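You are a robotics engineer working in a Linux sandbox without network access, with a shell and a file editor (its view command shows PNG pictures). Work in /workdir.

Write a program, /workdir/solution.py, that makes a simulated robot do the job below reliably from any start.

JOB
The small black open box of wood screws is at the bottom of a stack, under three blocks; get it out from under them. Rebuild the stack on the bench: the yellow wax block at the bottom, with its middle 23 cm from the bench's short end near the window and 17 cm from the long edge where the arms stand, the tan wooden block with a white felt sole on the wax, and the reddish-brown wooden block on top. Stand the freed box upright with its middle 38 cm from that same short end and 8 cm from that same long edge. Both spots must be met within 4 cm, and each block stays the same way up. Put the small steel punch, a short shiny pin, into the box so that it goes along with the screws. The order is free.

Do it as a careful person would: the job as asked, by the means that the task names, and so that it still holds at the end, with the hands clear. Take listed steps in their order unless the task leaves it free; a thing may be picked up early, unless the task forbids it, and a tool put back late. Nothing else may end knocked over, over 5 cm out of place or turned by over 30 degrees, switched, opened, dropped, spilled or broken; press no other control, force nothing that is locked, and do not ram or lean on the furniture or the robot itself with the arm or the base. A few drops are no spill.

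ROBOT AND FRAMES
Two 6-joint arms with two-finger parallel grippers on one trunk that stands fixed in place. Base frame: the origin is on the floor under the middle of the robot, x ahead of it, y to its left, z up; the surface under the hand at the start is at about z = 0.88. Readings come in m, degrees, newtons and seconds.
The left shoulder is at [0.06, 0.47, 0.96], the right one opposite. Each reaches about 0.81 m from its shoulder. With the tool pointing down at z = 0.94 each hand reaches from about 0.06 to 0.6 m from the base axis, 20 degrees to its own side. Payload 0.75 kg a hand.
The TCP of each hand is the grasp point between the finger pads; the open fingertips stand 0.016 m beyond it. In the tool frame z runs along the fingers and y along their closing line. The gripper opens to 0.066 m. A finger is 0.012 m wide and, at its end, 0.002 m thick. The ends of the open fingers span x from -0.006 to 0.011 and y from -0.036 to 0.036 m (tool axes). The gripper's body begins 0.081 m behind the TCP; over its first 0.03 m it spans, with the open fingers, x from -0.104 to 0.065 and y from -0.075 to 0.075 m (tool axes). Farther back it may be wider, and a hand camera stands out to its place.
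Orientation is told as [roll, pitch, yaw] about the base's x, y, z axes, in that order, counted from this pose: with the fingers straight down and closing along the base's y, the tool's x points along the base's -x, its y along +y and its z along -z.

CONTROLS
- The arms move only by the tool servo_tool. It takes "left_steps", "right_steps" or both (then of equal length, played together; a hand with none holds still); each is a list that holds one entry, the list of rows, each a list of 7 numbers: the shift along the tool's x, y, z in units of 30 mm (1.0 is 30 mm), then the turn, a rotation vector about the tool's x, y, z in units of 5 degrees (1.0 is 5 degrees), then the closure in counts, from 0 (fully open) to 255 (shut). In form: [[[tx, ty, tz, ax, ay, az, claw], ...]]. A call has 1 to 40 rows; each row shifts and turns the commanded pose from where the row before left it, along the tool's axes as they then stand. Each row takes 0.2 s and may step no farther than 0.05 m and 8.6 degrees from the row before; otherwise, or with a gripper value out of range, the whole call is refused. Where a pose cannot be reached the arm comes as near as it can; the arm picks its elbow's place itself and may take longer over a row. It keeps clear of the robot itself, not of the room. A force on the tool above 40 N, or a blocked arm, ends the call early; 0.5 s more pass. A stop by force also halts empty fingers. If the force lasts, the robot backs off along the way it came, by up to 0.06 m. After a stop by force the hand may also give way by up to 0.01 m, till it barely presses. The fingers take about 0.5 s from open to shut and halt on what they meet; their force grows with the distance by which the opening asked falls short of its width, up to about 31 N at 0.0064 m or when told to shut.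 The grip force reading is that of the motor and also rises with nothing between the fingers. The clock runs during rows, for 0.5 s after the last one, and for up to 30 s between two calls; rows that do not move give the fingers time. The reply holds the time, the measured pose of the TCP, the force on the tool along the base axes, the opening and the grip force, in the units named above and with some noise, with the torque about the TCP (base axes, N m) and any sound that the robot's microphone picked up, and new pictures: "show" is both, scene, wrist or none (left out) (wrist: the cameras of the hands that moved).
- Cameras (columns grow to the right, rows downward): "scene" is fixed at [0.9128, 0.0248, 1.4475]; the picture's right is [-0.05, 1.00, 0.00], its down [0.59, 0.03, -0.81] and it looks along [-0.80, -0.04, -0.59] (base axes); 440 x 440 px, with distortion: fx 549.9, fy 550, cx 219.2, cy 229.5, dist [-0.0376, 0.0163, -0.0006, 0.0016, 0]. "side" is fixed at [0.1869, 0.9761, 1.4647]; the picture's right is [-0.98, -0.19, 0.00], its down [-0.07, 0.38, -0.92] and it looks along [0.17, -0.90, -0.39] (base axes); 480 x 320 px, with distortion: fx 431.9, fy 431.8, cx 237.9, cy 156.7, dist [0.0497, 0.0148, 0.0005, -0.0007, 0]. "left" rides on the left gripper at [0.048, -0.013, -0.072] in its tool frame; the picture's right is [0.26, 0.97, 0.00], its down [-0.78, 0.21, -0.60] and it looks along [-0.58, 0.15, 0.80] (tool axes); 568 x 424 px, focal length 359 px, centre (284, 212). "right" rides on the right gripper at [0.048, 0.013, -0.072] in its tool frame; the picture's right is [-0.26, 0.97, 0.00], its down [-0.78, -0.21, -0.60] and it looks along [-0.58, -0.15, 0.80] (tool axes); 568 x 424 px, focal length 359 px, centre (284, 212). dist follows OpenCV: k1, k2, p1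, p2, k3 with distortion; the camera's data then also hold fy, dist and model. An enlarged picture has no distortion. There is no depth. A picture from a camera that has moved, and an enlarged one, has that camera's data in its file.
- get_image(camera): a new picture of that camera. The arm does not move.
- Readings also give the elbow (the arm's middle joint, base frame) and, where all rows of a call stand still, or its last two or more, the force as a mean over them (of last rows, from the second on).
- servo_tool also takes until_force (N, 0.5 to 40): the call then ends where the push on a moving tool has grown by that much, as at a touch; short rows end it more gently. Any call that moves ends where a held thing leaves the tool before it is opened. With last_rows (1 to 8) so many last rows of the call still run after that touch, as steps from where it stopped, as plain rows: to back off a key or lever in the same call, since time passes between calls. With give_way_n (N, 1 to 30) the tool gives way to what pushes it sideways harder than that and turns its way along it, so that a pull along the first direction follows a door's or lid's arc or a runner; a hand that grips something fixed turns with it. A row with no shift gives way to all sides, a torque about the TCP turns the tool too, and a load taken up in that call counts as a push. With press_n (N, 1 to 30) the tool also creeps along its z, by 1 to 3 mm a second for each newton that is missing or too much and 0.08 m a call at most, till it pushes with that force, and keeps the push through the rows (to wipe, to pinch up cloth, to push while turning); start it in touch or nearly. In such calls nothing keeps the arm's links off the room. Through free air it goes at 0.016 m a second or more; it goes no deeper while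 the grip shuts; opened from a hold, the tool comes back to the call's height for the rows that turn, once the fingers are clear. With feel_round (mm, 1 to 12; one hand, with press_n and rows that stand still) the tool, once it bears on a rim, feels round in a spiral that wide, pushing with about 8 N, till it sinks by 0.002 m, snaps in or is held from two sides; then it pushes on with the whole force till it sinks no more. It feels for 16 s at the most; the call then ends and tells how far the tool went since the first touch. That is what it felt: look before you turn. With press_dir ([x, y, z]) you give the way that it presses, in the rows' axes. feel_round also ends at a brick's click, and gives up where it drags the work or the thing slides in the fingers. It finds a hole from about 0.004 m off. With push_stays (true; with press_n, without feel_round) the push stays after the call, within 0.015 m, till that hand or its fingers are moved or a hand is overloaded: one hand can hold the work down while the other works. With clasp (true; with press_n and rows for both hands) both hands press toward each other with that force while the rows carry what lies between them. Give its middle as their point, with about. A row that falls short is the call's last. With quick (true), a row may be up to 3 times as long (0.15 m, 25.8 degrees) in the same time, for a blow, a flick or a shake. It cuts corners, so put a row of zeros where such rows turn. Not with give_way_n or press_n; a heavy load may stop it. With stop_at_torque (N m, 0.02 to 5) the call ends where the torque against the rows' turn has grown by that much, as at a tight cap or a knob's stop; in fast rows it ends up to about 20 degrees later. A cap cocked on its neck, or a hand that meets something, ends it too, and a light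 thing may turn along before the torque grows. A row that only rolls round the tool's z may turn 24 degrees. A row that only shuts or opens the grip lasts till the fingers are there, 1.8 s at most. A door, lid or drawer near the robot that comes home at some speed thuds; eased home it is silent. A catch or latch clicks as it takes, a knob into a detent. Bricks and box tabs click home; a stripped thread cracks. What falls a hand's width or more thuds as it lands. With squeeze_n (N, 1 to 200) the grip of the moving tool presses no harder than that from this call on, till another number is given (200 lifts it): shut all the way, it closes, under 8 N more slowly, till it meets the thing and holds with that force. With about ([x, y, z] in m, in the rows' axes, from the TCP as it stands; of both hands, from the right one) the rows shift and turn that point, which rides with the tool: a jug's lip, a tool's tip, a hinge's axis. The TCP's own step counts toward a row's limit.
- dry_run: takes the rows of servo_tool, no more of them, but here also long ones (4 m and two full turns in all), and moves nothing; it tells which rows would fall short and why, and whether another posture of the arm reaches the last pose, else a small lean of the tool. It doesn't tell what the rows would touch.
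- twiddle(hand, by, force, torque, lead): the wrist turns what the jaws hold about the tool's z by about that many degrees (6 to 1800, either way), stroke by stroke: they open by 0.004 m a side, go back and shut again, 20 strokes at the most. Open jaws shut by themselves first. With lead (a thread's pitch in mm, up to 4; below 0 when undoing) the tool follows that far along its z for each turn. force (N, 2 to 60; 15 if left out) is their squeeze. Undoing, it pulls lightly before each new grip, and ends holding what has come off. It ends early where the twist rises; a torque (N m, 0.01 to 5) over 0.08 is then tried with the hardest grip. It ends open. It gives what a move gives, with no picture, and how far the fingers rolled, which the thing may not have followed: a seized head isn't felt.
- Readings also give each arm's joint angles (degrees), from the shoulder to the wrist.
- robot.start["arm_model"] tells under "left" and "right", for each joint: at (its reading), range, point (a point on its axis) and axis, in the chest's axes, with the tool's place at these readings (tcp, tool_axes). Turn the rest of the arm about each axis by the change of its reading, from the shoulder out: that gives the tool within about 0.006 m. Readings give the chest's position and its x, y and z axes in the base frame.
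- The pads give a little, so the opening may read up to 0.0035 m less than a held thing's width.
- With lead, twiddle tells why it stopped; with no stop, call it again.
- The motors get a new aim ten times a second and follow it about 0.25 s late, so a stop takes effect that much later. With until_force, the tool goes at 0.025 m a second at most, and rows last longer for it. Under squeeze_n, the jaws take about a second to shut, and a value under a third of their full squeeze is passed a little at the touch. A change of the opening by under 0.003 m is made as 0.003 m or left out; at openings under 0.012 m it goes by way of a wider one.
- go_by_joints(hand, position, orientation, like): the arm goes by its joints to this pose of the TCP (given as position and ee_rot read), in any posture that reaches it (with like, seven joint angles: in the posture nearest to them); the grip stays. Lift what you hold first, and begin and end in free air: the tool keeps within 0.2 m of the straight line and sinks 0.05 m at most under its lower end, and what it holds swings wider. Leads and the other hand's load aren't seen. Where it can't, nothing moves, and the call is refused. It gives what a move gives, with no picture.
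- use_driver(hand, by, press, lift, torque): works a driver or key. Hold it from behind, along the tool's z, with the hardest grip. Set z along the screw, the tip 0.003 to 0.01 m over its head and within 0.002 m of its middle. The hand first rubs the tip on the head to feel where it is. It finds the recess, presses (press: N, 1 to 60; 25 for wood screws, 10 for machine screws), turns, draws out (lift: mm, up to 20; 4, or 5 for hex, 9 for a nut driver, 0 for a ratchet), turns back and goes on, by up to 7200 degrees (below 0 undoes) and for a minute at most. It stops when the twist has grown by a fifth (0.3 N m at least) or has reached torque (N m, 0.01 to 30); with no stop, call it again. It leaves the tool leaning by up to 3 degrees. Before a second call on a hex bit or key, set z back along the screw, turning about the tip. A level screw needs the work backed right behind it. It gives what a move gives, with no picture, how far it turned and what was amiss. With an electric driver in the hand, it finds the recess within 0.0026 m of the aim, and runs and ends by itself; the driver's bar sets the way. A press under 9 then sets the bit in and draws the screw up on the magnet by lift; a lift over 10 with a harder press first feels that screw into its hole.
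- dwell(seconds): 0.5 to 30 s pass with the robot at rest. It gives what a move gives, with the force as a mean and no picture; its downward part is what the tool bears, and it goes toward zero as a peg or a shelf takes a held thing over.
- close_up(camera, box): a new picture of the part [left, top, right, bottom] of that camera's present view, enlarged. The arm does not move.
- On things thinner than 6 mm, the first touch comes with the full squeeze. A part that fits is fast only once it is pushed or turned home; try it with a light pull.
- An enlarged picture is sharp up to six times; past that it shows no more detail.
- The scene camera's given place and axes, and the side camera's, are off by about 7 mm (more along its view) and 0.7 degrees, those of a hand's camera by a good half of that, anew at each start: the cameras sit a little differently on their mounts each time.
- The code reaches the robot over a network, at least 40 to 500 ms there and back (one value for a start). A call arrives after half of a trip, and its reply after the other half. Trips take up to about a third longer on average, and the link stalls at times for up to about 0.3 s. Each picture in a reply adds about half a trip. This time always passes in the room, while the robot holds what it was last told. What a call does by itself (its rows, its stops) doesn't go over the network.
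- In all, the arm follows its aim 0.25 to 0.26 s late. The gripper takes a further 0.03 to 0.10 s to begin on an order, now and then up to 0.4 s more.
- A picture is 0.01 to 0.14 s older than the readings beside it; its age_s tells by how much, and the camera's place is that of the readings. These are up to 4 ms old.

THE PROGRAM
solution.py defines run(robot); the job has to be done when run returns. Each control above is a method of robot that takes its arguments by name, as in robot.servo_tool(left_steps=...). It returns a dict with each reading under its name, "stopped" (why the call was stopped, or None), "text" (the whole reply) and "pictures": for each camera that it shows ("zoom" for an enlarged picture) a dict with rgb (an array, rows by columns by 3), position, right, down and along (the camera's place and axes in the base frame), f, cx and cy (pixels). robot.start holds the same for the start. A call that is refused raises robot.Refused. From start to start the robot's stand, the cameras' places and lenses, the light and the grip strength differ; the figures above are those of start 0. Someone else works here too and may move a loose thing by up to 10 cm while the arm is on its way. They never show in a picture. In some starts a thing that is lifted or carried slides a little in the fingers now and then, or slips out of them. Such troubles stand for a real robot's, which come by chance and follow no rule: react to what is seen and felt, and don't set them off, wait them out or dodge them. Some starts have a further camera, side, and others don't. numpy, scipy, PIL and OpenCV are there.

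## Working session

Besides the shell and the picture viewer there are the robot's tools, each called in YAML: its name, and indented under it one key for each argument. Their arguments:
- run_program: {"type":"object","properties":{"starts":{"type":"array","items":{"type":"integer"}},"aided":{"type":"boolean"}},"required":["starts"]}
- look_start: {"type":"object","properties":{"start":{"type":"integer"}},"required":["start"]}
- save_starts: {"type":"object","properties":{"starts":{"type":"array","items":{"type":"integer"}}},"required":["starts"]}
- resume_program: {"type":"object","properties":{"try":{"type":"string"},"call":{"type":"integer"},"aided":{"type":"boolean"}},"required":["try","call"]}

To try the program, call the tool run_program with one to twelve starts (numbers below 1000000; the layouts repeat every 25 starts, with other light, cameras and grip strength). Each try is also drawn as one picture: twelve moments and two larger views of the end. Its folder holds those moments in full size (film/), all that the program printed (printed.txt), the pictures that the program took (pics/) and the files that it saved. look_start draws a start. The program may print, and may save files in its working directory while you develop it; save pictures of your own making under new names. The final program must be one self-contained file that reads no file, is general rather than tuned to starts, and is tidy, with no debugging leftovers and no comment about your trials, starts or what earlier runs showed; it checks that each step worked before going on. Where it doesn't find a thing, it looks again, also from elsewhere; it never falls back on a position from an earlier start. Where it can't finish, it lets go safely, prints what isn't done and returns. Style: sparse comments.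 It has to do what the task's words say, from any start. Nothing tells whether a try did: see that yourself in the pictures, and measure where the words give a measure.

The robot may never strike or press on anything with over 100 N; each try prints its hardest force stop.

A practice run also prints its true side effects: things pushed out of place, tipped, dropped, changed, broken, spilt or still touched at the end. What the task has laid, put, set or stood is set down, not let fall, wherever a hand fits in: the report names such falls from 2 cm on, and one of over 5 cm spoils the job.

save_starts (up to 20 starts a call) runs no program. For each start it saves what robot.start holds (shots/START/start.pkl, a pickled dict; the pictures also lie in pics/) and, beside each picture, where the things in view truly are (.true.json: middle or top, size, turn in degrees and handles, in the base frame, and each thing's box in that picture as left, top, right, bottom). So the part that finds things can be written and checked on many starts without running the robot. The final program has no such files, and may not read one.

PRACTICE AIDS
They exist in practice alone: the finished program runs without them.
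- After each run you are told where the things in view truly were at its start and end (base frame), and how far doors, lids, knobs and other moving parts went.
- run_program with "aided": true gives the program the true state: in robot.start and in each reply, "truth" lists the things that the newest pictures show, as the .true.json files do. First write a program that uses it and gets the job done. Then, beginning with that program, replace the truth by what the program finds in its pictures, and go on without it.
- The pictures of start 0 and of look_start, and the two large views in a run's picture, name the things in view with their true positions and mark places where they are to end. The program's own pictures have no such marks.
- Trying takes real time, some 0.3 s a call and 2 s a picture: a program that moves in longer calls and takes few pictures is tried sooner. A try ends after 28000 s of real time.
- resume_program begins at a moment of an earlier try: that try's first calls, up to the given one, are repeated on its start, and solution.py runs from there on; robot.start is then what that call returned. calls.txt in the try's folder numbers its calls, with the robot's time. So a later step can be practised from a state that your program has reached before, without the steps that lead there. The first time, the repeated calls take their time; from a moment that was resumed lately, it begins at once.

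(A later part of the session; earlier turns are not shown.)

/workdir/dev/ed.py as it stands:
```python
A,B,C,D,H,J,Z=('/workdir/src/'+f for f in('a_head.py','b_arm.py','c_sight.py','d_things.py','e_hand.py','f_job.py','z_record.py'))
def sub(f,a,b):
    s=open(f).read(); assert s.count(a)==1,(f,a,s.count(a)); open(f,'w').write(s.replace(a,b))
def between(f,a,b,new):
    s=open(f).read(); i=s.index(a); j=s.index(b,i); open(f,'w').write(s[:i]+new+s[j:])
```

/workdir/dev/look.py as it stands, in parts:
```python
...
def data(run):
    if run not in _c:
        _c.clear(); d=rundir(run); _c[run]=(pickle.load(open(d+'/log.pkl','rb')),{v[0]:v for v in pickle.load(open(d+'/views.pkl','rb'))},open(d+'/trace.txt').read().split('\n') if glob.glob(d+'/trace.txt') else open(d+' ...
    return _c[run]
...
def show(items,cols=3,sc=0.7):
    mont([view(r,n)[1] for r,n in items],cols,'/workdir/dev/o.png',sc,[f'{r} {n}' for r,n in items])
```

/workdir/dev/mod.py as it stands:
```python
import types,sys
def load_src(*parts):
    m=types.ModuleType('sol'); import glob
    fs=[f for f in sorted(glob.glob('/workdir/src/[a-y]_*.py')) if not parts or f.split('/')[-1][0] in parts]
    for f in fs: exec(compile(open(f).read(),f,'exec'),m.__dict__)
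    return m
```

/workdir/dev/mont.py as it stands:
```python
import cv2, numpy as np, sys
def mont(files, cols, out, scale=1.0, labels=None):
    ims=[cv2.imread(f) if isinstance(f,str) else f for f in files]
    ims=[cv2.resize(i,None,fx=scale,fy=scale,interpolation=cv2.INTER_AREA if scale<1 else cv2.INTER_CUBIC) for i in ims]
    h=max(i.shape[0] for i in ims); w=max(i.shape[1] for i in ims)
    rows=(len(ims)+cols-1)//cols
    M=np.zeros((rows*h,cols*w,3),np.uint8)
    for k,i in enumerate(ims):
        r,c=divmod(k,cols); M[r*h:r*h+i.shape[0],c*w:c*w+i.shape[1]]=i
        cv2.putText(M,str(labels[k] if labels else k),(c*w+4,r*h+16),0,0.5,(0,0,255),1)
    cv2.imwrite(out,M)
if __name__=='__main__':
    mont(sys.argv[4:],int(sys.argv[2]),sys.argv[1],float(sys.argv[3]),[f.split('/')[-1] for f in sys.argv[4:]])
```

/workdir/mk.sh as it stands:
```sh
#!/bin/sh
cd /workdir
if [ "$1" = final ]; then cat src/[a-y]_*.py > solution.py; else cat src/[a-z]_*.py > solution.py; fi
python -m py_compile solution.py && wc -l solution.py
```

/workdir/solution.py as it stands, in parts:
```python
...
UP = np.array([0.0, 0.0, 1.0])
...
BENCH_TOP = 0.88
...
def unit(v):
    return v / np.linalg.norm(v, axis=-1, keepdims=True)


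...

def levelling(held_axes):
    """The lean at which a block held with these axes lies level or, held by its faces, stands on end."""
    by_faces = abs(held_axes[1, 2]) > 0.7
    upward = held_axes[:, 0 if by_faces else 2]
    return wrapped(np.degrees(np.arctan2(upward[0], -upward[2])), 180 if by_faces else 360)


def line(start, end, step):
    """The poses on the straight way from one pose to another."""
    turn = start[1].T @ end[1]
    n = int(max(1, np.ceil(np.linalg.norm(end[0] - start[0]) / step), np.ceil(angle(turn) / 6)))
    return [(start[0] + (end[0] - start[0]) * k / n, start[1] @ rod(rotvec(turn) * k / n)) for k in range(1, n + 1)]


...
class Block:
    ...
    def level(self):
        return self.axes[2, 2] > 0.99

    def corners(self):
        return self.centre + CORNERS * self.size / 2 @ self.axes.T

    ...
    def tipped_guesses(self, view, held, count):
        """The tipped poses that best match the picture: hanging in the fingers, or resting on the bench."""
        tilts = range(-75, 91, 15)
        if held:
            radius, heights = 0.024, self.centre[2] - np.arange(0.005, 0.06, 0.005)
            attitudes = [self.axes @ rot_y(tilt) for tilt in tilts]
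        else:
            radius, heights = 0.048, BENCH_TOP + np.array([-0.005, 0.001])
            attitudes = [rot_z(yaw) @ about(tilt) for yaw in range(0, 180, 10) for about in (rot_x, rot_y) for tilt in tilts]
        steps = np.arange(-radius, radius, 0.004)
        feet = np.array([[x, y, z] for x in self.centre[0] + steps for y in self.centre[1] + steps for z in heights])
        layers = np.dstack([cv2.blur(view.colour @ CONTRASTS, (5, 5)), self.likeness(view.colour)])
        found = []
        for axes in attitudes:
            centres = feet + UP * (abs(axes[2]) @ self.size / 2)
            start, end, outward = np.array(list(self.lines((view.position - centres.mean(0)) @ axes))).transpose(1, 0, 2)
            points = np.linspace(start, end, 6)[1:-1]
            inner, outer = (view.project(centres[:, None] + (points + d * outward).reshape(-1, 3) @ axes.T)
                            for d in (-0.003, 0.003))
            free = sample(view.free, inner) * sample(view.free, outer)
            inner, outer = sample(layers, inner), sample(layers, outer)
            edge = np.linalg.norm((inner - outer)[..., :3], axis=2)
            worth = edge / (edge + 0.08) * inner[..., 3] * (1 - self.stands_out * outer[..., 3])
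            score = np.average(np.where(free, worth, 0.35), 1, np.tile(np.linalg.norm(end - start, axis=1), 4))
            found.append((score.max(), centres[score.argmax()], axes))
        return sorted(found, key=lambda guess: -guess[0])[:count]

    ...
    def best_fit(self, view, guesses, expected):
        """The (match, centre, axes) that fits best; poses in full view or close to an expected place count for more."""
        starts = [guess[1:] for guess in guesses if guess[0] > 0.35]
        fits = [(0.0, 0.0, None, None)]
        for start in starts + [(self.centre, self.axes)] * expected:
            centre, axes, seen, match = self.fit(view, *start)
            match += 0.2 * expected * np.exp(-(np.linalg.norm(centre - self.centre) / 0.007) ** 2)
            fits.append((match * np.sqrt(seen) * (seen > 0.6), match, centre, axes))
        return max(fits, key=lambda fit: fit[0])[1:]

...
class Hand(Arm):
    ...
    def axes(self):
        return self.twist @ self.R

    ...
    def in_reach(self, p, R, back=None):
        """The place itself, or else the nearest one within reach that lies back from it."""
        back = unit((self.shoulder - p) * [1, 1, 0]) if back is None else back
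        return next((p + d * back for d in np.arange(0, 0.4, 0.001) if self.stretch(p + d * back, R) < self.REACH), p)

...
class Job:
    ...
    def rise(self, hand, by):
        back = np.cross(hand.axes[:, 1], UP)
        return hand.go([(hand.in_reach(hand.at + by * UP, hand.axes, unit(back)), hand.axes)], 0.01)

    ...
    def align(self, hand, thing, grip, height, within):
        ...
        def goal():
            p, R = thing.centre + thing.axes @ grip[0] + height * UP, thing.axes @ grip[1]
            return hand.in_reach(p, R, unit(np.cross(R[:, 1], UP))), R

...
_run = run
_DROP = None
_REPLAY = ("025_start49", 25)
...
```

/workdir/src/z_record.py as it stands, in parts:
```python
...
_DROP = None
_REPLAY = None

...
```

resume_program:
  try: "025_start49"
  call: 25
  aided: true

```text
start 49: the program ran to its end; ended at 85 s after 10 calls; force stops 0; side effects: wax block tipped; wax block was dropped, not set down; beeswax block was let fall 6 cm into its place; picture: runs/026_start49/film.png
truly, at the start (base frame, m): beeswax block middle [0.43, -0.02, 0.985], turned -90.0 degrees; assembly end top [0.575, 0.245, 0.88], turned -90.0 degrees; waxing block middle [0.43, -0.02, 0.961], turned -90.0 degrees; cherry block middle [0.43, -0.02, 0.94], turned -90.0 degrees; box of wood screws middle [0.43, -0.02, 0.906], turned 0.0 degrees; centre punch middle [0.354, 0.1, 0.885], turned -90.0 degrees; near stile middle [0.54, -0.042, 0.885], turned 180.0 degrees
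truly, at the end (base frame, m): beeswax block middle [0.482, -0.084, 0.904], turned -180.0 degrees; assembly end top [0.575, 0.245, 0.88], turned -90.0 degrees; waxing block middle [0.43, -0.021, 0.961], turned -90.0 degrees; cherry block middle [0.43, -0.02, 0.94], turned -90.0 degrees; box of wood screws middle [0.43, -0.02, 0.906], turned 0.0 degrees; centre punch middle [0.354, 0.1, 0.885], turned -90.0 degrees; drying sticker middle [0.535, 0.465, 0.889], turned -90.0 degrees; back panel insert middle [0.605, 0.365, 0.9], turned -1.0 degrees; back panel insert middle [0.621, 0.353, 0.903], turned 2.0 degrees; near stile middle [0.54, -0.042, 0.885], turned 180.0 degrees
Not done: rebuild the stack, free the box and put the punch into it (the wax block lies where it can't be gripped).
calls 34 t=84 fails at 29; 29 t=62 > search wax block
wax (87 81) tan (-52 63 57) red (0 1 -21) box (125 -5) punch (-76 120 -21)
```

```bash
cd /workdir; grep -n "grasp wax\|dropped" runs/023_start4/trace.txt | head -3; ./mk.sh; sed -i 's/^_REPLAY = None/_REPLAY = ("023_start4", 25)/; s/^_DROP = None/_DROP = (["wax"], (0.5, 0.6), 0)/' solution.py
```

```text
16:23   grasp wax block True 47.3 at (435 15 996)
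17:25   dropped at (407 -68 1001) open 0.8
1435 solution.py
```

resume_program:
  try: "023_start4"
  call: 25
  aided: true

```text
start 4: the program ran to its end; ended at 471 s after 192 calls; force stops 0; side effects: none; picture: runs/027_start4/film.png
truly, at the start (base frame, m): beeswax block middle [0.43, 0.03, 0.985], turned -90.0 degrees; assembly end top [0.575, 0.295, 0.88], turned -90.0 degrees; waxing block middle [0.43, 0.03, 0.961], turned -90.0 degrees; cherry block middle [0.43, 0.03, 0.94], turned -90.0 degrees; box of wood screws middle [0.43, 0.03, 0.906], turned 0.0 degrees; centre punch middle [0.354, 0.15, 0.885], turned -90.0 degrees; near stile middle [0.54, 0.008, 0.885], turned 180.0 degrees; back panel insert middle [0.605, 0.415, 0.9], turned -1.0 degrees; back panel insert middle [0.621, 0.403, 0.903], turned 2.0 degrees
truly, at the end (base frame, m): beeswax block middle [0.389, -0.099, 0.892], turned 93.0 degrees; assembly end top [0.575, 0.295, 0.88], turned -90.0 degrees; waxing block middle [0.389, -0.094, 0.916], turned -87.0 degrees; cherry block middle [0.39, -0.091, 0.936], turned -86.0 degrees; box of wood screws middle [0.294, 0.05, 0.906], turned 0.0 degrees; centre punch middle [0.294, 0.046, 0.888], turned -91.0 degrees; drying sticker middle [0.535, 0.515, 0.889], turned -90.0 degrees; back panel insert middle [0.605, 0.415, 0.9], turned -1.0 degrees; back panel insert middle [0.621, 0.403, 0.903], turned 2.0 degrees; near stile middle [0.54, 0.008, 0.885], turned 180.0 degrees
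inject wax 0.57
calls 216 t=470 fails at ; 25   dropped at (407 -68 1001) open 0.8
wax (-6 16) tan (0 5 24) red (1 3 20) box (-11 15) punch (0 -4 -18)
```

```bash
cd /workdir; sed -n 17,52p runs/027_start4/trace.txt | cut -c1-140; ./mk.sh; sed -i 's/^_DROP = None/_DROP = (["wax","tan","red"], (0.15, 0.95), 5)/' solution.py
```

```text
25   dropped at (407 -68 1001) open 0.8
29   track wax block r ok (354 -42 912) yaw 80 q 0.07 (0.68, 1.0) tw [-1.1 -4.1  0.2] tilt 93 err (11 -5 8) -0 tilt 90
33   track wax block r ok (351 -39 905) yaw -192 q 0.18 (0.77, 0.94) tw [-1.1 -4.1  0.2] tilt 91 err (8 -2 1) -2 tilt 90
33   align wax block False h=0.032 at (352 -55 947) lean 48
37   track wax block r ok (347 -41 906) yaw -192 q 0.29 (0.82, 1.0) tw [-1.1 -4.1  0.2] tilt 90 err (4 -4 2) -2 tilt 90
40   swing  True (332 -37 1084)
42   track wax block r ok (352 -56 898) yaw -194 q 0.29 (0.83, 1.0) tw [-1.1 -4.1  0.2] tilt 90 err (9 -19 -6) -4 tilt 90
45   track wax block r ok (353 -56 898) yaw -195 q 0.30 (0.81, 1.0) tw [-1.1 -4.1  0.2] tilt 90 err (10 -19 -6) -5 tilt 90
45   align wax block True h=0.032 at (340 -53 932) lean 50
47   track wax block r ok (352 -56 899) yaw -195 q 0.33 (0.71, 0.97) tw [-1.1 -4.1  0.2] tilt 90 err (9 -19 -5) -5 tilt 90
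47   align wax block True h=0.000 at (342 -54 902) lean 50
48   grasp wax block True 23.4 at (343 -55 899)
52   track wax block r ok (391 -102 951) yaw -180 q 0.06 (0.71, 0.66) tw [-1.1 -4.1  0.2] tilt 89 err (4 -3 2) -2 tilt 90
57   touch_down  True (2 4 3) open 23.4
62   swing  True (394 -122 1080)
64   track wax block r ok (391 -100 917) yaw -178 q 0.18 (0.85, 1.0) tw [-1.1 -4.1  0.2] tilt 90 err (4 -1 2) 1 tilt 90
67   swing  True (373 -99 1084)
72   track wax block r ok (398 -119 907) yaw -182 q 0.21 (0.81, 0.84) tw [-1.1 -4.1  0.2] tilt 92 err (11 -20 -8) 30 tilt 90
75   track wax block r ok (399 -118 908) yaw -182 q 0.25 (0.75, 1.0) tw [-1.1 -4.1  0.2] tilt 92 err (12 -19 -7) -3 tilt 90
75   align wax block True h=0.032 at (385 -118 942) lean 50
77   track wax block r ok (400 -119 910) yaw -183 q 0.28 (0.66, 0.96) tw [-1.1 -4.1  0.2] tilt 92 err (13 -20 -5) -4 tilt 90
77   align wax block True h=0.000 at (386 -116 912) lean 50
78   grasp wax block True 47.3 at (386 -117 910)
81   track wax block r ok (394 -105 932) yaw -270 q 0.44 (0.77, 0.83) tw [-1.1 -4.1  0.2] tilt 7 err (5 -4 3) -3 tilt 7
86   touch_down  True (2 2 2) open 47.3
91   swing  True (396 -126 1083)
93   track wax block r ok (393 -101 897) yaw -269 q 0.86 (0.87, 1.0) tw [-1.2 -4.1  0.2] err (4 -2 5) -2 tilt 0
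93 t=235 > restack 
95   track tan block r ok (433 23 962) yaw 89 q 0.76 (0.74, 1.0) tw [-1.6 -3.9  0.2] err (3 -7 1) -1 tilt 0
100   track tan block r ok (434 23 961) yaw 89 q 0.77 (0.75, 1.0) tw [-1.7 -3.9  0.2] err (4 -7 0) -1 tilt 0
100   align tan block True h=0.032 at (434 16 1008) lean 35
102   track tan block r ok (436 24 963) yaw 88 q 0.66 (0.64, 0.9) tw [-1.1 -4.3  0.2] err (6 -6 2) -2 tilt 0
104   track tan block r ok (435 24 962) yaw 88 q 0.70 (0.66, 0.96) tw [-1.  -4.6  0.2] err (5 -6 1) -2 tilt 0
104   align tan block True h=0.000 at (436 17 975) lean 35
105   grasp tan block True 55.3 at (436 18 975)
108   track tan block r ok (395 -100 958) yaw -269 q 0.67 (0.7, 0.81) tw [-1.  -4.6  0.2] tilt 1 err (4 -2 4) -2 tilt 1
1435 solution.py
```

run_program:
  starts: [0,1,2,3,4,5,6,7,8,9,10,11]
  aided: true

```text
start 0: the program ran to its end; ended at 336 s after 176 calls; force stops 0; side effects: none; picture: runs/028_start0/film.png
truly, at the start (base frame, m): beeswax block middle [0.48, 0.03, 0.985], turned -90.0 degrees; assembly end top [0.625, 0.295, 0.88], turned -90.0 degrees; waxing block middle [0.48, 0.03, 0.961], turned -90.0 degrees; cherry block middle [0.48, 0.03, 0.94], turned -90.0 degrees; box of wood screws middle [0.48, 0.03, 0.906], turned 0.0 degrees; centre punch middle [0.404, 0.15, 0.885], turned -90.0 degrees; near stile middle [0.59, 0.008, 0.885], turned 180.0 degrees
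truly, at the end (base frame, m): beeswax block middle [0.447, -0.126, 0.892], turned -91.0 degrees; assembly end top [0.625, 0.295, 0.88], turned -90.0 degrees; waxing block middle [0.447, -0.122, 0.916], turned -92.0 degrees; cherry block middle [0.449, -0.121, 0.936], turned -93.0 degrees; box of wood screws middle [0.357, 0.021, 0.906], turned 0.0 degrees; centre punch middle [0.355, 0.02, 0.888], turned -92.0 degrees; back panel insert middle [0.655, 0.415, 0.9], turned -1.0 degrees
inject tan 0.63
calls 175 t=335 fails at ; 48   dropped at (451 -91 958) open 0.0
wax (2 -11) tan (0 4 24) red (2 1 20) box (2 -14) punch (-2 -1 -18)

start 1: the program ran to its end; ended at 282 s after 155 calls; force stops 0; side effects: wax block tipped; wax block was dropped, not set down; beeswax block was let fall 7 cm into its place; picture: runs/028_start1/film.png
truly, at the start (base frame, m): beeswax block middle [0.43, 0.03, 0.985], turned -90.0 degrees; assembly end top [0.575, 0.295, 0.88], turned -90.0 degrees; waxing block middle [0.43, 0.03, 0.961], turned -90.0 degrees; cherry block middle [0.43, 0.03, 0.94], turned -90.0 degrees; box of wood screws middle [0.43, 0.03, 0.906], turned 0.0 degrees; centre punch middle [0.354, 0.15, 0.885], turned -90.0 degrees; near stile middle [0.54, 0.008, 0.885], turned 180.0 degrees
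truly, at the end (base frame, m): beeswax block middle [0.396, -0.116, 0.892], turned 87.0 degrees; assembly end top [0.575, 0.295, 0.88], turned -90.0 degrees; waxing block middle [0.397, -0.113, 0.916], turned -94.0 degrees; cherry block middle [0.396, -0.112, 0.936], turned -94.0 degrees; box of wood screws middle [0.299, 0.028, 0.906], turned 0.0 degrees; centre punch middle [0.298, 0.025, 0.888], turned -92.0 degrees; back panel insert middle [0.605, 0.415, 0.9], turned -1.0 degrees; drying sticker middle [0.535, 0.515, 0.889], turned -90.0 degrees; back panel insert middle [0.621, 0.403, 0.903], turned 2.0 degrees; near stile middle [0.54, 0.008, 0.885], turned 180.0 degrees
inject wax 0.38
calls 154 t=281 fails at ; 22   dropped at (414 -59 1008) open 0.0
wax (1 -1) tan (1 3 24) red (-1 1 20) box (-6 -7) punch (-1 -3 -18)

start 2: the program ran to its end; ended at 335 s after 179 calls; force stops 0; side effects: none; picture: runs/028_start2/film.png
truly, at the start (base frame, m): beeswax block middle [0.43, -0.02, 0.985], turned -90.0 degrees; assembly end top [0.575, 0.245, 0.88], turned -90.0 degrees; waxing block middle [0.43, -0.02, 0.961], turned -90.0 degrees; cherry block middle [0.43, -0.02, 0.94], turned -90.0 degrees; box of wood screws middle [0.43, -0.02, 0.906], turned 0.0 degrees; centre punch middle [0.354, 0.1, 0.885], turned -90.0 degrees; near stile middle [0.54, -0.042, 0.885], turned 180.0 degrees
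truly, at the end (base frame, m): beeswax block middle [0.401, -0.171, 0.892], turned -94.0 degrees; assembly end top [0.575, 0.245, 0.88], turned -90.0 degrees; waxing block middle [0.402, -0.17, 0.916], turned -94.0 degrees; cherry block middle [0.403, -0.167, 0.936], turned -94.0 degrees; box of wood screws middle [0.306, -0.021, 0.906], turned 0.0 degrees; centre punch middle [0.303, -0.024, 0.888], turned -91.0 degrees; drying sticker middle [0.535, 0.465, 0.889], turned -90.0 degrees; back panel insert middle [0.605, 0.365, 0.9], turned -1.0 degrees; back panel insert middle [0.621, 0.353, 0.903], turned 2.0 degrees; near stile middle [0.54, -0.042, 0.885], turned 180.0 degrees
inject tan 0.17
calls 178 t=335 fails at 50,58; 45   dropped at (422 -70 982) open 55.1; 58 t=92 > search tan block
wax (6 -6) tan (1 1 24) red (1 3 20) box (1 -6) punch (-3 -3 -18)

start 3: the program ran to its end; ended at 313 s after 190 calls; force stops 0; side effects: none; picture: runs/028_start3/film.png
truly, at the start (base frame, m): beeswax block middle [0.48, 0.03, 0.985], turned -90.0 degrees; assembly end top [0.625, 0.295, 0.88], turned -90.0 degrees; waxing block middle [0.48, 0.03, 0.961], turned -90.0 degrees; cherry block middle [0.48, 0.03, 0.94], turned -90.0 degrees; box of wood screws middle [0.48, 0.03, 0.906], turned 0.0 degrees; centre punch middle [0.404, 0.15, 0.885], turned -90.0 degrees; near stile middle [0.59, 0.008, 0.885], turned 180.0 degrees
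truly, at the end (base frame, m): beeswax block middle [0.449, -0.128, 0.892], turned -92.0 degrees; assembly end top [0.625, 0.295, 0.88], turned -90.0 degrees; waxing block middle [0.451, -0.125, 0.916], turned -93.0 degrees; cherry block middle [0.454, -0.123, 0.936], turned -93.0 degrees; box of wood screws middle [0.36, 0.012, 0.906], turned -1.0 degrees; centre punch middle [0.369, 0.006, 0.888], turned -101.0 degrees; drying sticker middle [0.585, 0.515, 0.889], turned -90.0 degrees; back panel insert middle [0.655, 0.415, 0.9], turned -1.0 degrees
inject tan 0.73
calls 189 t=313 fails at ; 53   dropped at (450 -108 966) open 0.0
wax (4 -13) tan (2 3 24) red (3 2 20) box (5 -23) punch (9 -6 -18)

start 4: the program ran to its end; ended at 263 s after 104 calls; force stops 0; side effects: wax pad tipped; picture: runs/028_start4/film.png
truly, at the start (base frame, m): beeswax block middle [0.43, 0.03, 0.985], turned -90.0 degrees; assembly end top [0.575, 0.295, 0.88], turned -90.0 degrees; waxing block middle [0.43, 0.03, 0.961], turned -90.0 degrees; cherry block middle [0.43, 0.03, 0.94], turned -90.0 degrees; box of wood screws middle [0.43, 0.03, 0.906], turned 0.0 degrees; centre punch middle [0.354, 0.15, 0.885], turned -90.0 degrees; near stile middle [0.54, 0.008, 0.885], turned 180.0 degrees; back panel insert middle [0.605, 0.415, 0.9], turned -1.0 degrees; back panel insert middle [0.621, 0.403, 0.903], turned 2.0 degrees
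truly, at the end (base frame, m): beeswax block middle [0.387, -0.101, 0.892], turned -87.0 degrees; assembly end top [0.575, 0.295, 0.88], turned -90.0 degrees; waxing block middle [0.392, -0.112, 0.944], turned -159.0 degrees; cherry block middle [0.43, 0.03, 0.94], turned -90.0 degrees; box of wood screws middle [0.43, 0.03, 0.906], turned 0.0 degrees; centre punch middle [0.354, 0.15, 0.885], turned -90.0 degrees; back panel insert middle [0.605, 0.415, 0.9], turned -1.0 degrees; drying sticker middle [0.535, 0.515, 0.889], turned -90.0 degrees; back panel insert middle [0.621, 0.403, 0.903], turned 2.0 degrees; near stile middle [0.54, 0.008, 0.885], turned 180.0 degrees
inject tan 0.75
Not done: rebuild the stack, free the box and put the punch into it (the tan block lies where it can't be gripped).
calls 103 t=262 fails at 55,68,70,70,70,72,72,72,88; 44   dropped at (396 -96 968) open 0.0; 68 t=142 > search tan block
wax (-8 14) tan (5 -11 52) red (38 142 -4) box (125 -5) punch (-76 120 -21)

start 5: the program ran to its end; ended at 416 s after 196 calls; force stops 0; side effects: none; picture: runs/028_start5/film.png
truly, at the start (base frame, m): beeswax block middle [0.48, -0.02, 0.985], turned -90.0 degrees; assembly end top [0.625, 0.245, 0.88], turned -90.0 degrees; waxing block middle [0.48, -0.02, 0.961], turned -90.0 degrees; cherry block middle [0.48, -0.02, 0.94], turned -90.0 degrees; box of wood screws middle [0.48, -0.02, 0.906], turned 0.0 degrees; centre punch middle [0.404, 0.1, 0.885], turned -90.0 degrees; near stile middle [0.59, -0.042, 0.885], turned 180.0 degrees
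truly, at the end (base frame, m): beeswax block middle [0.445, -0.175, 0.892], turned -91.0 degrees; assembly end top [0.625, 0.245, 0.88], turned -90.0 degrees; waxing block middle [0.453, -0.173, 0.916], turned -91.0 degrees; cherry block middle [0.454, -0.174, 0.936], turned -91.0 degrees; box of wood screws middle [0.359, -0.037, 0.906], turned 1.0 degrees; centre punch middle [0.358, -0.037, 0.888], turned -105.0 degrees; drying sticker middle [0.585, 0.465, 0.889], turned -90.0 degrees; back panel insert middle [0.655, 0.365, 0.9], turned -1.0 degrees; back panel insert middle [0.671, 0.353, 0.903], turned 2.0 degrees; near stile middle [0.59, -0.042, 0.885], turned 180.0 degrees
inject tan 0.72
calls 195 t=416 fails at 3,3,3,3,3,3,3,3,3; 50   dropped at (452 -152 963) open 0.0; !![155 t=339.6] stopped in row 6 (left hand): the held thing left t
wax (-0 -10) tan (8 2 24) red (1 -1 20) box (4 -22) punch (-1 0 -18)

start 6: the program ran to its end; ended at 320 s after 171 calls; force stops 0; side effects: none; picture: runs/028_start6/film.png
truly, at the start (base frame, m): beeswax block middle [0.48, 0.03, 0.985], turned -90.0 degrees; assembly end top [0.625, 0.295, 0.88], turned -90.0 degrees; waxing block middle [0.48, 0.03, 0.961], turned -90.0 degrees; cherry block middle [0.48, 0.03, 0.94], turned -90.0 degrees; box of wood screws middle [0.48, 0.03, 0.906], turned 0.0 degrees; centre punch middle [0.404, 0.15, 0.885], turned -90.0 degrees; near stile middle [0.59, 0.008, 0.885], turned 180.0 degrees
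truly, at the end (base frame, m): beeswax block middle [0.447, -0.119, 0.892], turned -93.0 degrees; assembly end top [0.625, 0.295, 0.88], turned -90.0 degrees; waxing block middle [0.448, -0.119, 0.916], turned -93.0 degrees; cherry block middle [0.448, -0.116, 0.936], turned -95.0 degrees; box of wood screws middle [0.355, 0.027, 0.906], turned 0.0 degrees; centre punch middle [0.353, 0.023, 0.888], turned -90.0 degrees; drying sticker middle [0.585, 0.515, 0.889], turned -90.0 degrees; back panel insert middle [0.655, 0.415, 0.9], turned -1.0 degrees
inject red 0.79
calls 170 t=319 fails at 72,87; 68   dropped at (446 -114 973) open 0.5; 72 t=126 > search reddish-brown block
wax (2 -4) tan (1 0 24) red (0 3 20) box (-0 -8) punch (-2 -4 -18)

start 7: the program ran to its end; ended at 286 s after 166 calls; force stops 0; side effects: none; picture: runs/028_start7/film.png
truly, at the start (base frame, m): beeswax block middle [0.43, 0.03, 0.985], turned -90.0 degrees; assembly end top [0.575, 0.295, 0.88], turned -90.0 degrees; waxing block middle [0.43, 0.03, 0.961], turned -90.0 degrees; cherry block middle [0.43, 0.03, 0.94], turned -90.0 degrees; box of wood screws middle [0.43, 0.03, 0.906], turned 0.0 degrees; centre punch middle [0.354, 0.15, 0.885], turned -90.0 degrees; near stile middle [0.54, 0.008, 0.885], turned 180.0 degrees
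truly, at the end (base frame, m): beeswax block middle [0.394, -0.115, 0.892], turned -91.0 degrees; assembly end top [0.575, 0.295, 0.88], turned -90.0 degrees; waxing block middle [0.394, -0.113, 0.916], turned -91.0 degrees; cherry block middle [0.394, -0.113, 0.936], turned -91.0 degrees; box of wood screws middle [0.304, 0.028, 0.906], turned 0.0 degrees; centre punch middle [0.302, 0.027, 0.888], turned -91.0 degrees; back panel insert middle [0.621, 0.403, 0.903], turned 2.0 degrees; near stile middle [0.54, 0.008, 0.885], turned 180.0 degrees
inject red 0.57
calls 165 t=286 fails at 72; 68   dropped at (404 -82 977) open 0.3; 72 t=114 > search reddish-brown block
wax (-1 0) tan (0 2 24) red (0 0 20) box (-1 -7) punch (-2 -1 -18)

start 8: the program ran to its end; ended at 377 s after 167 calls; force stops 0; side effects: none; picture: runs/028_start8/film.png
truly, at the start (base frame, m): beeswax block middle [0.43, -0.02, 0.985], turned -90.0 degrees; assembly end top [0.575, 0.245, 0.88], turned -90.0 degrees; waxing block middle [0.43, -0.02, 0.961], turned -90.0 degrees; cherry block middle [0.43, -0.02, 0.94], turned -90.0 degrees; box of wood screws middle [0.43, -0.02, 0.906], turned 0.0 degrees; centre punch middle [0.354, 0.1, 0.885], turned -90.0 degrees; near stile middle [0.54, -0.042, 0.885], turned 180.0 degrees
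truly, at the end (base frame, m): beeswax block middle [0.396, -0.165, 0.892], turned -91.0 degrees; assembly end top [0.575, 0.245, 0.88], turned -90.0 degrees; waxing block middle [0.396, -0.162, 0.916], turned -91.0 degrees; cherry block middle [0.395, -0.161, 0.936], turned -92.0 degrees; box of wood screws middle [0.304, -0.018, 0.906], turned 0.0 degrees; centre punch middle [0.301, -0.024, 0.888], turned -91.0 degrees; drying sticker middle [0.535, 0.465, 0.889], turned -90.0 degrees; back panel insert middle [0.605, 0.365, 0.9], turned -1.0 degrees; back panel insert middle [0.621, 0.353, 0.903], turned 2.0 degrees; near stile middle [0.54, -0.042, 0.885], turned 180.0 degrees
inject wax 0.72
calls 166 t=376 fails at ; 23   dropped at (399 -147 948) open 0.0
wax (1 0) tan (0 3 24) red (-1 1 20) box (-1 -3) punch (-3 -6 -18)

start 9: the program ran to its end; ended at 475 s after 275 calls; force stops 0; side effects: none; picture: runs/028_start9/film.png
truly, at the start (base frame, m): beeswax block middle [0.48, 0.03, 0.985], turned -90.0 degrees; assembly end top [0.625, 0.295, 0.88], turned -90.0 degrees; waxing block middle [0.48, 0.03, 0.961], turned -90.0 degrees; cherry block middle [0.48, 0.03, 0.94], turned -90.0 degrees; box of wood screws middle [0.48, 0.03, 0.906], turned 0.0 degrees; centre punch middle [0.404, 0.15, 0.885], turned -90.0 degrees; near stile middle [0.59, 0.008, 0.885], turned 180.0 degrees
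truly, at the end (base frame, m): beeswax block middle [0.447, -0.119, 0.892], turned -92.0 degrees; assembly end top [0.625, 0.295, 0.88], turned -90.0 degrees; waxing block middle [0.447, -0.118, 0.916], turned -91.0 degrees; cherry block middle [0.446, -0.116, 0.936], turned -92.0 degrees; box of wood screws middle [0.354, 0.019, 0.906], turned 2.0 degrees; centre punch middle [0.354, 0.02, 0.888], turned -76.0 degrees; drying sticker middle [0.585, 0.515, 0.889], turned -90.0 degrees; back panel insert middle [0.655, 0.415, 0.9], turned -1.0 degrees
inject tan 0.92
calls 274 t=475 fails at 192; 47   dropped at (445 -126 967) open 0.0; !![134 t=231.2] stopped in row 8 (left hand): the held thing left t; !![168 t=282.7] stopped in row 6 (left hand): the held thing left t; !![187 t=312.7] stopped in row 11 (left hand): the held thing left
wax (2 -4) tan (0 1 24) red (-1 2 20) box (-1 -16) punch (0 1 -18)

start 10: the program ran to its end; ended at 60 s after 29 calls; force stops 0; side effects: wax block was dropped, not set down; beeswax block was let fall 10 cm into its place; picture: runs/028_start10/film.png
truly, at the start (base frame, m): beeswax block middle [0.43, 0.03, 0.985], turned -90.0 degrees; assembly end top [0.575, 0.295, 0.88], turned -90.0 degrees; waxing block middle [0.43, 0.03, 0.961], turned -90.0 degrees; cherry block middle [0.43, 0.03, 0.94], turned -90.0 degrees; box of wood screws middle [0.43, 0.03, 0.906], turned 0.0 degrees; centre punch middle [0.354, 0.15, 0.885], turned -90.0 degrees; near stile middle [0.54, 0.007, 0.885], turned 180.0 degrees
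truly, at the end (base frame, m): beeswax block middle [0.404, -0.062, 0.892], turned -92.0 degrees; assembly end top [0.575, 0.295, 0.88], turned -90.0 degrees; waxing block middle [0.43, 0.03, 0.961], turned -90.0 degrees; cherry block middle [0.43, 0.03, 0.94], turned -90.0 degrees; box of wood screws middle [0.43, 0.03, 0.906], turned 0.0 degrees; centre punch middle [0.354, 0.15, 0.885], turned -90.0 degrees; back panel insert middle [0.605, 0.415, 0.9], turned -1.0 degrees; drying sticker middle [0.535, 0.515, 0.889], turned -90.0 degrees; back panel insert middle [0.621, 0.403, 0.903], turned 2.0 degrees; near stile middle [0.54, 0.007, 0.885], turned 180.0 degrees
inject wax 0.84
Not done: rebuild the stack, free the box and put the punch into it (the wax block lies where it can't be gripped).
calls 28 t=60 fails at ; !![22 t=45.8] stopped in row 11 (right hand): the held thing left t; 23   dropped at (404 -77 986) open 0.0
wax (9 53) tan (26 92 69) red (0 0 -21) box (125 -5) punch (-76 120 -21)

start 11: the program ran to its end; ended at 312 s after 166 calls; force stops 0; side effects: none; picture: runs/028_start11/film.png
truly, at the start (base frame, m): beeswax block middle [0.48, -0.02, 0.985], turned -90.0 degrees; assembly end top [0.625, 0.245, 0.88], turned -90.0 degrees; waxing block middle [0.48, -0.02, 0.961], turned -90.0 degrees; cherry block middle [0.48, -0.02, 0.94], turned -90.0 degrees; box of wood screws middle [0.48, -0.02, 0.906], turned 0.0 degrees; centre punch middle [0.404, 0.1, 0.885], turned -90.0 degrees; near stile middle [0.59, -0.042, 0.885], turned 180.0 degrees
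truly, at the end (base frame, m): beeswax block middle [0.445, -0.165, 0.892], turned -90.0 degrees; assembly end top [0.625, 0.245, 0.88], turned -90.0 degrees; waxing block middle [0.445, -0.161, 0.916], turned -90.0 degrees; cherry block middle [0.446, -0.16, 0.936], turned -90.0 degrees; box of wood screws middle [0.348, -0.021, 0.906], turned 1.0 degrees; centre punch middle [0.351, -0.021, 0.888], turned -90.0 degrees; drying sticker middle [0.585, 0.465, 0.889], turned -90.0 degrees; back panel insert middle [0.655, 0.365, 0.9], turned -1.0 degrees; near stile middle [0.59, -0.042, 0.885], turned 180.0 degrees; back panel insert middle [0.671, 0.353, 0.903], turned 2.0 degrees
inject red 0.84
calls 165 t=312 fails at 68; 64   dropped at (444 -167 986) open 0.0; 68 t=110 > search reddish-brown block
wax (-0 0) tan (0 4 24) red (1 1 20) box (-7 -6) punch (3 0 -18)
```

```bash
cd /workdir; tail -7 runs/028_start10/trace.txt | cut -c1-150; echo; grep -A8 dropped runs/028_start1/trace.txt | cut -c1-150; echo; grep -A40 dropped runs/028_start4/trace.txt | cut -c1-150; cd dev; python - <<'E'
from look import *
V=data('028_start4')[1]; ns=[n for n in V if n>44]
show([('028_start10',max(data('028_start10')[1]))]+[('028_start4',n) for n in ns[:11]],4,0.5)
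E
```

```text
20   align wax block True h=0.000 at (431 21 1001) lean 37
21   grasp wax block True 47.6 at (431 22 1004)
   !![22 t=45.8] stopped in row 11 (right hand): the held thing left the tool; the commanded pose is now the measured one ['heard: thud', 'stopped in 
23   dropped at (404 -77 986) open 0.0
27   track wax block r ok (405 -62 895) yaw 88 q 0.36 (0.78, 1.0) tw [-2.1 -1.1  0. ] tilt 14 err (1 -0 3) 0 tilt 0
27 t=52 > clear_hands 
true corner (225 -345)

22   dropped at (414 -59 1008) open 0.0
26   track wax block r ok (420 -76 895) yaw -263 q 0.28 (0.7, 1.0) tw [-2.1  2.   0. ] err (0 -3 3) 5 tilt 180
30   track wax block r ok (422 -72 897) yaw -264 q 0.80 (0.75, 1.0) tw [-1.4  1.4  0. ] err (2 1 5) 4 tilt 180
30   align wax block True h=0.032 at (422 -84 938) lean 36
32   track wax block r ok (422 -72 896) yaw -265 q 0.72 (0.66, 0.93) tw [-2.3  1.3 -0. ] err (2 1 4) 3 tilt 180
32   align wax block True h=0.000 at (422 -79 908) lean 34
33   grasp wax block True 47.4 at (422 -78 907)
35   track wax block r ok (397 -116 929) yaw -269 q 0.66 (0.61, 0.74) tw [-2.3  1.3 -0. ] tilt 1 err (2 1 4) 4 tilt 180
40   touch_down  True (2 2 3) open 47.4

44   dropped at (396 -96 968) open 0.0
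48   track tan block r ok (433 -57 910) yaw -249 q 0.39 (0.79, 0.86) tw [-0.7 -4.8  0.1] tilt 30 err (5 -2 5) -2 tilt 32
53   track tan block r ok (434 -59 912) yaw -248 q 0.60 (0.53, 0.78) tw [-0.7 -4.8  0.1] tilt 27 err (6 -4 7) -1 tilt 32
53   align tan block True h=0.032 at (442 -67 951) lean 44
55   track tan block r FAIL (434 -59 912) yaw -248 q 0.62 (0.41, 0.68) tw [-0.7 -4.8  0.1] tilt 27 err (7 -2 6) -5 tilt 34
55   align tan block False h=0.000 at (441 -69 921) lean 43
59   track tan block r ok (437 -61 908) yaw -266 q 0.68 (0.79, 1.0) tw [-0.7 -4.8  0.1] tilt 28 err (4 -2 4) -2 tilt 29
62   track tan block r ok (438 -63 910) yaw -265 q 0.59 (0.58, 0.82) tw [-0.7 -4.8  0.1] tilt 27 err (5 -4 6) -1 tilt 29
62   align tan block True h=0.032 at (442 -73 950) lean 38
64   track tan block r ok (394 -55 916) yaw -182 q 0.51 (0.61, 0.81) tw [-0.7 -4.8  0.1] tilt 58 err (-55 3 8) -1 tilt 90
64   align tan block False h=0.000 at (446 -75 919) lean 39
68   track tan block r FAIL (394 -55 916) yaw -182 q 0.45 (0.29, 0.65) tw [-0.7 -4.8  0.1] tilt 58 err (-54 3 8) -0 tilt 90
68 t=142 > search tan block
70   track tan block r FAIL (408 -38 898) yaw -186 q 0.55 (0.38, 1.0) tw [-0.7 -4.8  0.1] err (-40 20 -10) -4 tilt 90
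70   track tan block r FAIL (399 -37 908) yaw -186 q 0.54 (0.49, 1.0) tw [-0.7 -4.8  0.1] err (-49 21 0) -4 tilt 90
70   track tan block r FAIL (400 -39 918) yaw -186 q 0.54 (0.41, 1.0) tw [-0.7 -4.8  0.1] err (-48 19 10) -4 tilt 90
70   scan tan block False 0.54 (0.41, 1.0)
72   track tan block r FAIL (330 25 968) yaw -192 q 0.43 (0.43, 0.64) tw [-0.7 -4.8  0.1] err (-118 83 60) -10 tilt 90
72   track tan block r FAIL (322 -91 968) yaw 0 q 0.42 (0.41, 0.82) tw [-0.7 -4.8  0.1] err (-126 -33 60) 2 tilt 90
72   track tan block r FAIL (282 59 918) yaw 90 q 0.40 (0.54, 0.88) tw [-0.7 -4.8  0.1] err (-166 117 10) 2 tilt 90
72   scan tan block False 0.40 (0.54, 0.88)
74   track tan block r ok (453 -55 905) yaw -92 q 0.55 (0.71, 0.86) tw [-0.7 -4.8  0.1] tilt 93 err (5 3 -3) 0 tilt 90
74   scan tan block True 0.55 (0.71, 0.86)
76   track tan block r ok (453 -60 912) yaw -94 q 0.59 (0.87, 1.0) tw [-0.7 -4.8  0.1] tilt 89 err (5 -2 4) -2 tilt 90
76 t=185 > restack 
78   track wax block r ok (392 -102 897) yaw -269 q 0.84 (0.86, 1.0) tw [-1.  -4.7  0.2] err (5 -1 5) -2 tilt 0
80   track tan block r ok (454 -61 911) yaw -94 q 0.65 (0.81, 1.0) tw [-1.  -4.7  0.2] tilt 89 err (6 -3 3) -2 tilt 90
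80   align tan block True h=0.032 at (451 -72 953) lean 39
82   track tan block r ok (455 -61 911) yaw -94 q 0.51 (0.83, 0.86) tw [-1.  -4.7  0.2] tilt 89 err (7 -3 3) -2 tilt 90
82   align tan block True h=0.000 at (450 -74 918) lean 38
83   grasp tan block True 23.4 at (449 -73 916)
86   swing  True (395 -103 1061)
88   track tan block r FAIL (393 -102 989) yaw -179 q 0.15 (0.21, 0.52) tw [-1.  -4.7  0.2] tilt 97 err (1 -5 2) -5 tilt 91
95   touch_down  True (1 2 -4) open 23.2
100   swing  True (393 -122 1113)
102   track tan block r ok (386 -108 903) yaw -268 q 0.45 (0.77, 1.0) tw [-1.  -4.7  0.2] tilt 88 err (-6 4 -41) -19 tilt 90
102 t=255 > clear_hands 
true corner (225 -345)
```

View /workdir/dev/o.png

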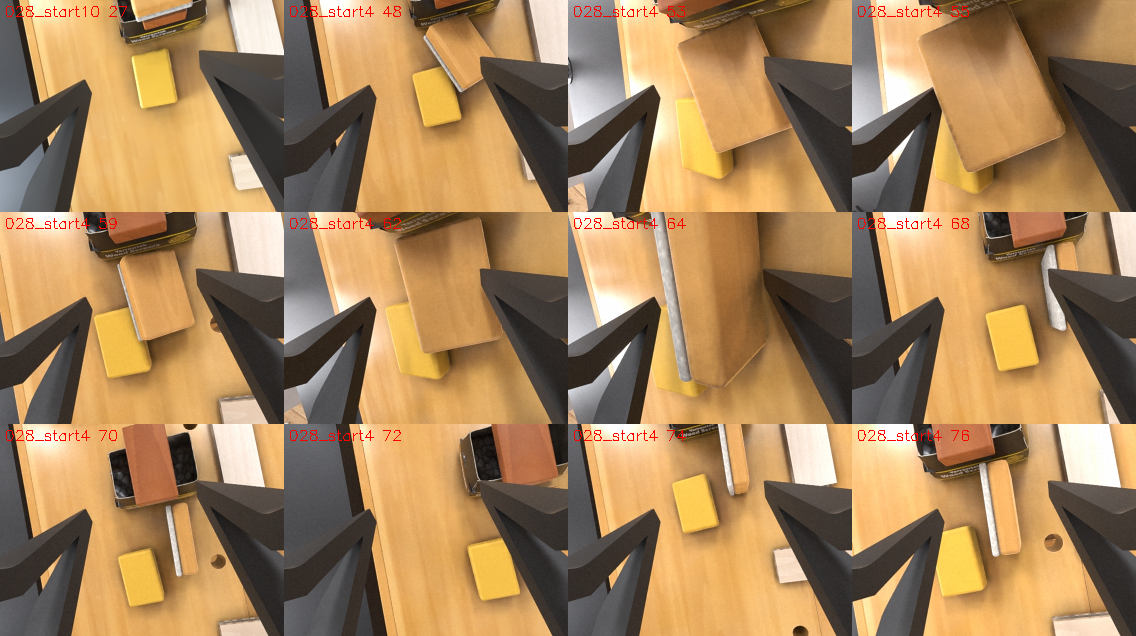

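```bash
cd /workdir/dev; python - <<'E'
from ed import *
sub(A,'''def levelling(''','''def way_up(R):
    """The steepest way that runs square to the fingers' closing line."""
    return unit(UP - R[:, 1] * R[2, 1])


def levelling(''')
sub(J,"thing.centre + thing.axes @ grip[0] + height * UP, thing.axes @ grip[1]\n            return hand.in_reach(p, R, unit(np.cross(R[:, 1], UP))), R",
 "thing.centre + thing.axes @ grip[0], thing.axes @ grip[1]\n            return hand.in_reach(p + height * way_up(R), R, unit(np.cross(R[:, 1], UP))), R")
sub(J,"hand.in_reach(hand.at + by * UP, hand.axes, unit(back))","hand.in_reach(hand.at + by * way_up(hand.axes), hand.axes, unit(back))")
sub(D,"radius, heights = 0.048, BENCH_TOP + np.array([-0.005, 0.001])","radius, heights = 0.048, (BENCH_TOP - 0.005, BENCH_TOP + 0.001, self.corners()[:, 2].min())")
sub(D,'''hanging in the fingers, or resting on the bench."""''','''hanging in the fingers, or resting on something."""''')
sub(D,"found.append((score.max(), centres[score.argmax()], axes))","found.append((score.max() + 0.06 * is_level(axes), centres[score.argmax()], axes))")
sub(D,"fits.append((match * np.sqrt(seen) * (seen > 0.6), match, centre, axes))","fits.append(((match + 0.08 * is_level(axes)) * np.sqrt(seen) * (seen > 0.6), match, centre, axes))")
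sub(D,'''that fits best; poses in full view or close to an expected place count for more."""''','''that fits best; level, fully seen and expected poses count for more."""''')
sub(D,'''        return self.axes[2, 2] > 0.99
''','''        return is_level(self.axes)
''')
sub(A,'''def way_up(''','''def is_level(axes):
    return axes[2, 2] > 0.99


def way_up(''')
E
cd ..; grep -n "grasp wax" runs/028_start10/trace.txt;  ./mk.sh; sed -i 's/^_REPLAY = None/_REPLAY = ("028_start10", 23)/; s/^_DROP = None/_DROP = (["wax"], (0.5, 0.6), 0)/' solution.py
```

```text
15:21   grasp wax block True 47.6 at (431 22 1004)
1444 solution.py
```

resume_program:
  try: "028_start10"
  call: 23
  aided: true

```text
start 10: the program ran to its end; ended at 336 s after 163 calls; force stops 0; side effects: wax block was dropped, not set down; beeswax block was let fall 10 cm into its place; picture: runs/029_start10/film.png
truly, at the start (base frame, m): beeswax block middle [0.43, 0.03, 0.985], turned -90.0 degrees; assembly end top [0.575, 0.295, 0.88], turned -90.0 degrees; waxing block middle [0.43, 0.03, 0.961], turned -90.0 degrees; cherry block middle [0.43, 0.03, 0.94], turned -90.0 degrees; box of wood screws middle [0.43, 0.03, 0.906], turned 0.0 degrees; centre punch middle [0.354, 0.15, 0.885], turned -90.0 degrees; near stile middle [0.54, 0.007, 0.885], turned 180.0 degrees
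truly, at the end (base frame, m): beeswax block middle [0.39, -0.106, 0.892], turned -88.0 degrees; waxing block middle [0.391, -0.105, 0.916], turned -88.0 degrees; cherry block middle [0.392, -0.104, 0.936], turned -88.0 degrees; box of wood screws middle [0.295, 0.037, 0.906], turned -2.0 degrees; centre punch middle [0.293, 0.031, 0.888], turned 103.0 degrees; back panel insert middle [0.605, 0.415, 0.9], turned -1.0 degrees; drying sticker middle [0.535, 0.515, 0.889], turned -90.0 degrees; back panel insert middle [0.621, 0.403, 0.903], turned 2.0 degrees; near stile middle [0.54, 0.007, 0.885], turned 180.0 degrees
inject wax 0.54
calls 185 t=335 fails at ; 23   dropped at (404 -77 986) open 0.0; !![144 t=266.1] stopped in row 6 (left hand): the held thing left t
wax (-5 9) tan (1 1 24) red (1 1 20) box (-10 2) punch (-2 -6 -18)
```

```bash
cd /workdir; ./mk.sh; sed -i 's/^_REPLAY = None/_REPLAY = ("028_start4", 44)/; s/^_DROP = None/_DROP = (["tan"], (0.5, 0.6), 0)/' solution.py
```

```text
1444 solution.py
```

resume_program:
  try: "028_start4"
  call: 44
  aided: true

```text
start 4: the program ran to its end; ended at 159 s after 23 calls; force stops 0; side effects: wax pad was dropped, not set down; picture: runs/030_start4/film.png
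truly, at the start (base frame, m): beeswax block middle [0.43, 0.03, 0.985], turned -90.0 degrees; assembly end top [0.575, 0.295, 0.88], turned -90.0 degrees; waxing block middle [0.43, 0.03, 0.961], turned -90.0 degrees; cherry block middle [0.43, 0.03, 0.94], turned -90.0 degrees; box of wood screws middle [0.43, 0.03, 0.906], turned 0.0 degrees; centre punch middle [0.354, 0.15, 0.885], turned -90.0 degrees; near stile middle [0.54, 0.008, 0.885], turned 180.0 degrees; back panel insert middle [0.605, 0.415, 0.9], turned -1.0 degrees; back panel insert middle [0.621, 0.403, 0.903], turned 2.0 degrees
truly, at the end (base frame, m): beeswax block middle [0.387, -0.101, 0.892], turned -86.0 degrees; assembly end top [0.575, 0.295, 0.88], turned -90.0 degrees; waxing block middle [0.426, -0.054, 0.905], turned -70.0 degrees; cherry block middle [0.43, 0.03, 0.94], turned -90.0 degrees; box of wood screws middle [0.43, 0.03, 0.906], turned 0.0 degrees; centre punch middle [0.354, 0.15, 0.885], turned -90.0 degrees; back panel insert middle [0.605, 0.415, 0.9], turned -1.0 degrees; drying sticker middle [0.535, 0.515, 0.889], turned -90.0 degrees; back panel insert middle [0.621, 0.403, 0.903], turned 2.0 degrees; near stile middle [0.54, 0.008, 0.885], turned 180.0 degrees
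inject tan 0.6
Not done: rebuild the stack, free the box and put the punch into it (the tan block lies where it can't be gripped).
calls 66 t=158 fails at 53,61; 44   dropped at (396 -96 968) open 0.0; !![55 t=120.1] None ['right hand out of reach, approached as far as
wax (-8 14) tan (39 47 13) red (4 84 35) box (125 -5) punch (-76 120 -21)
```

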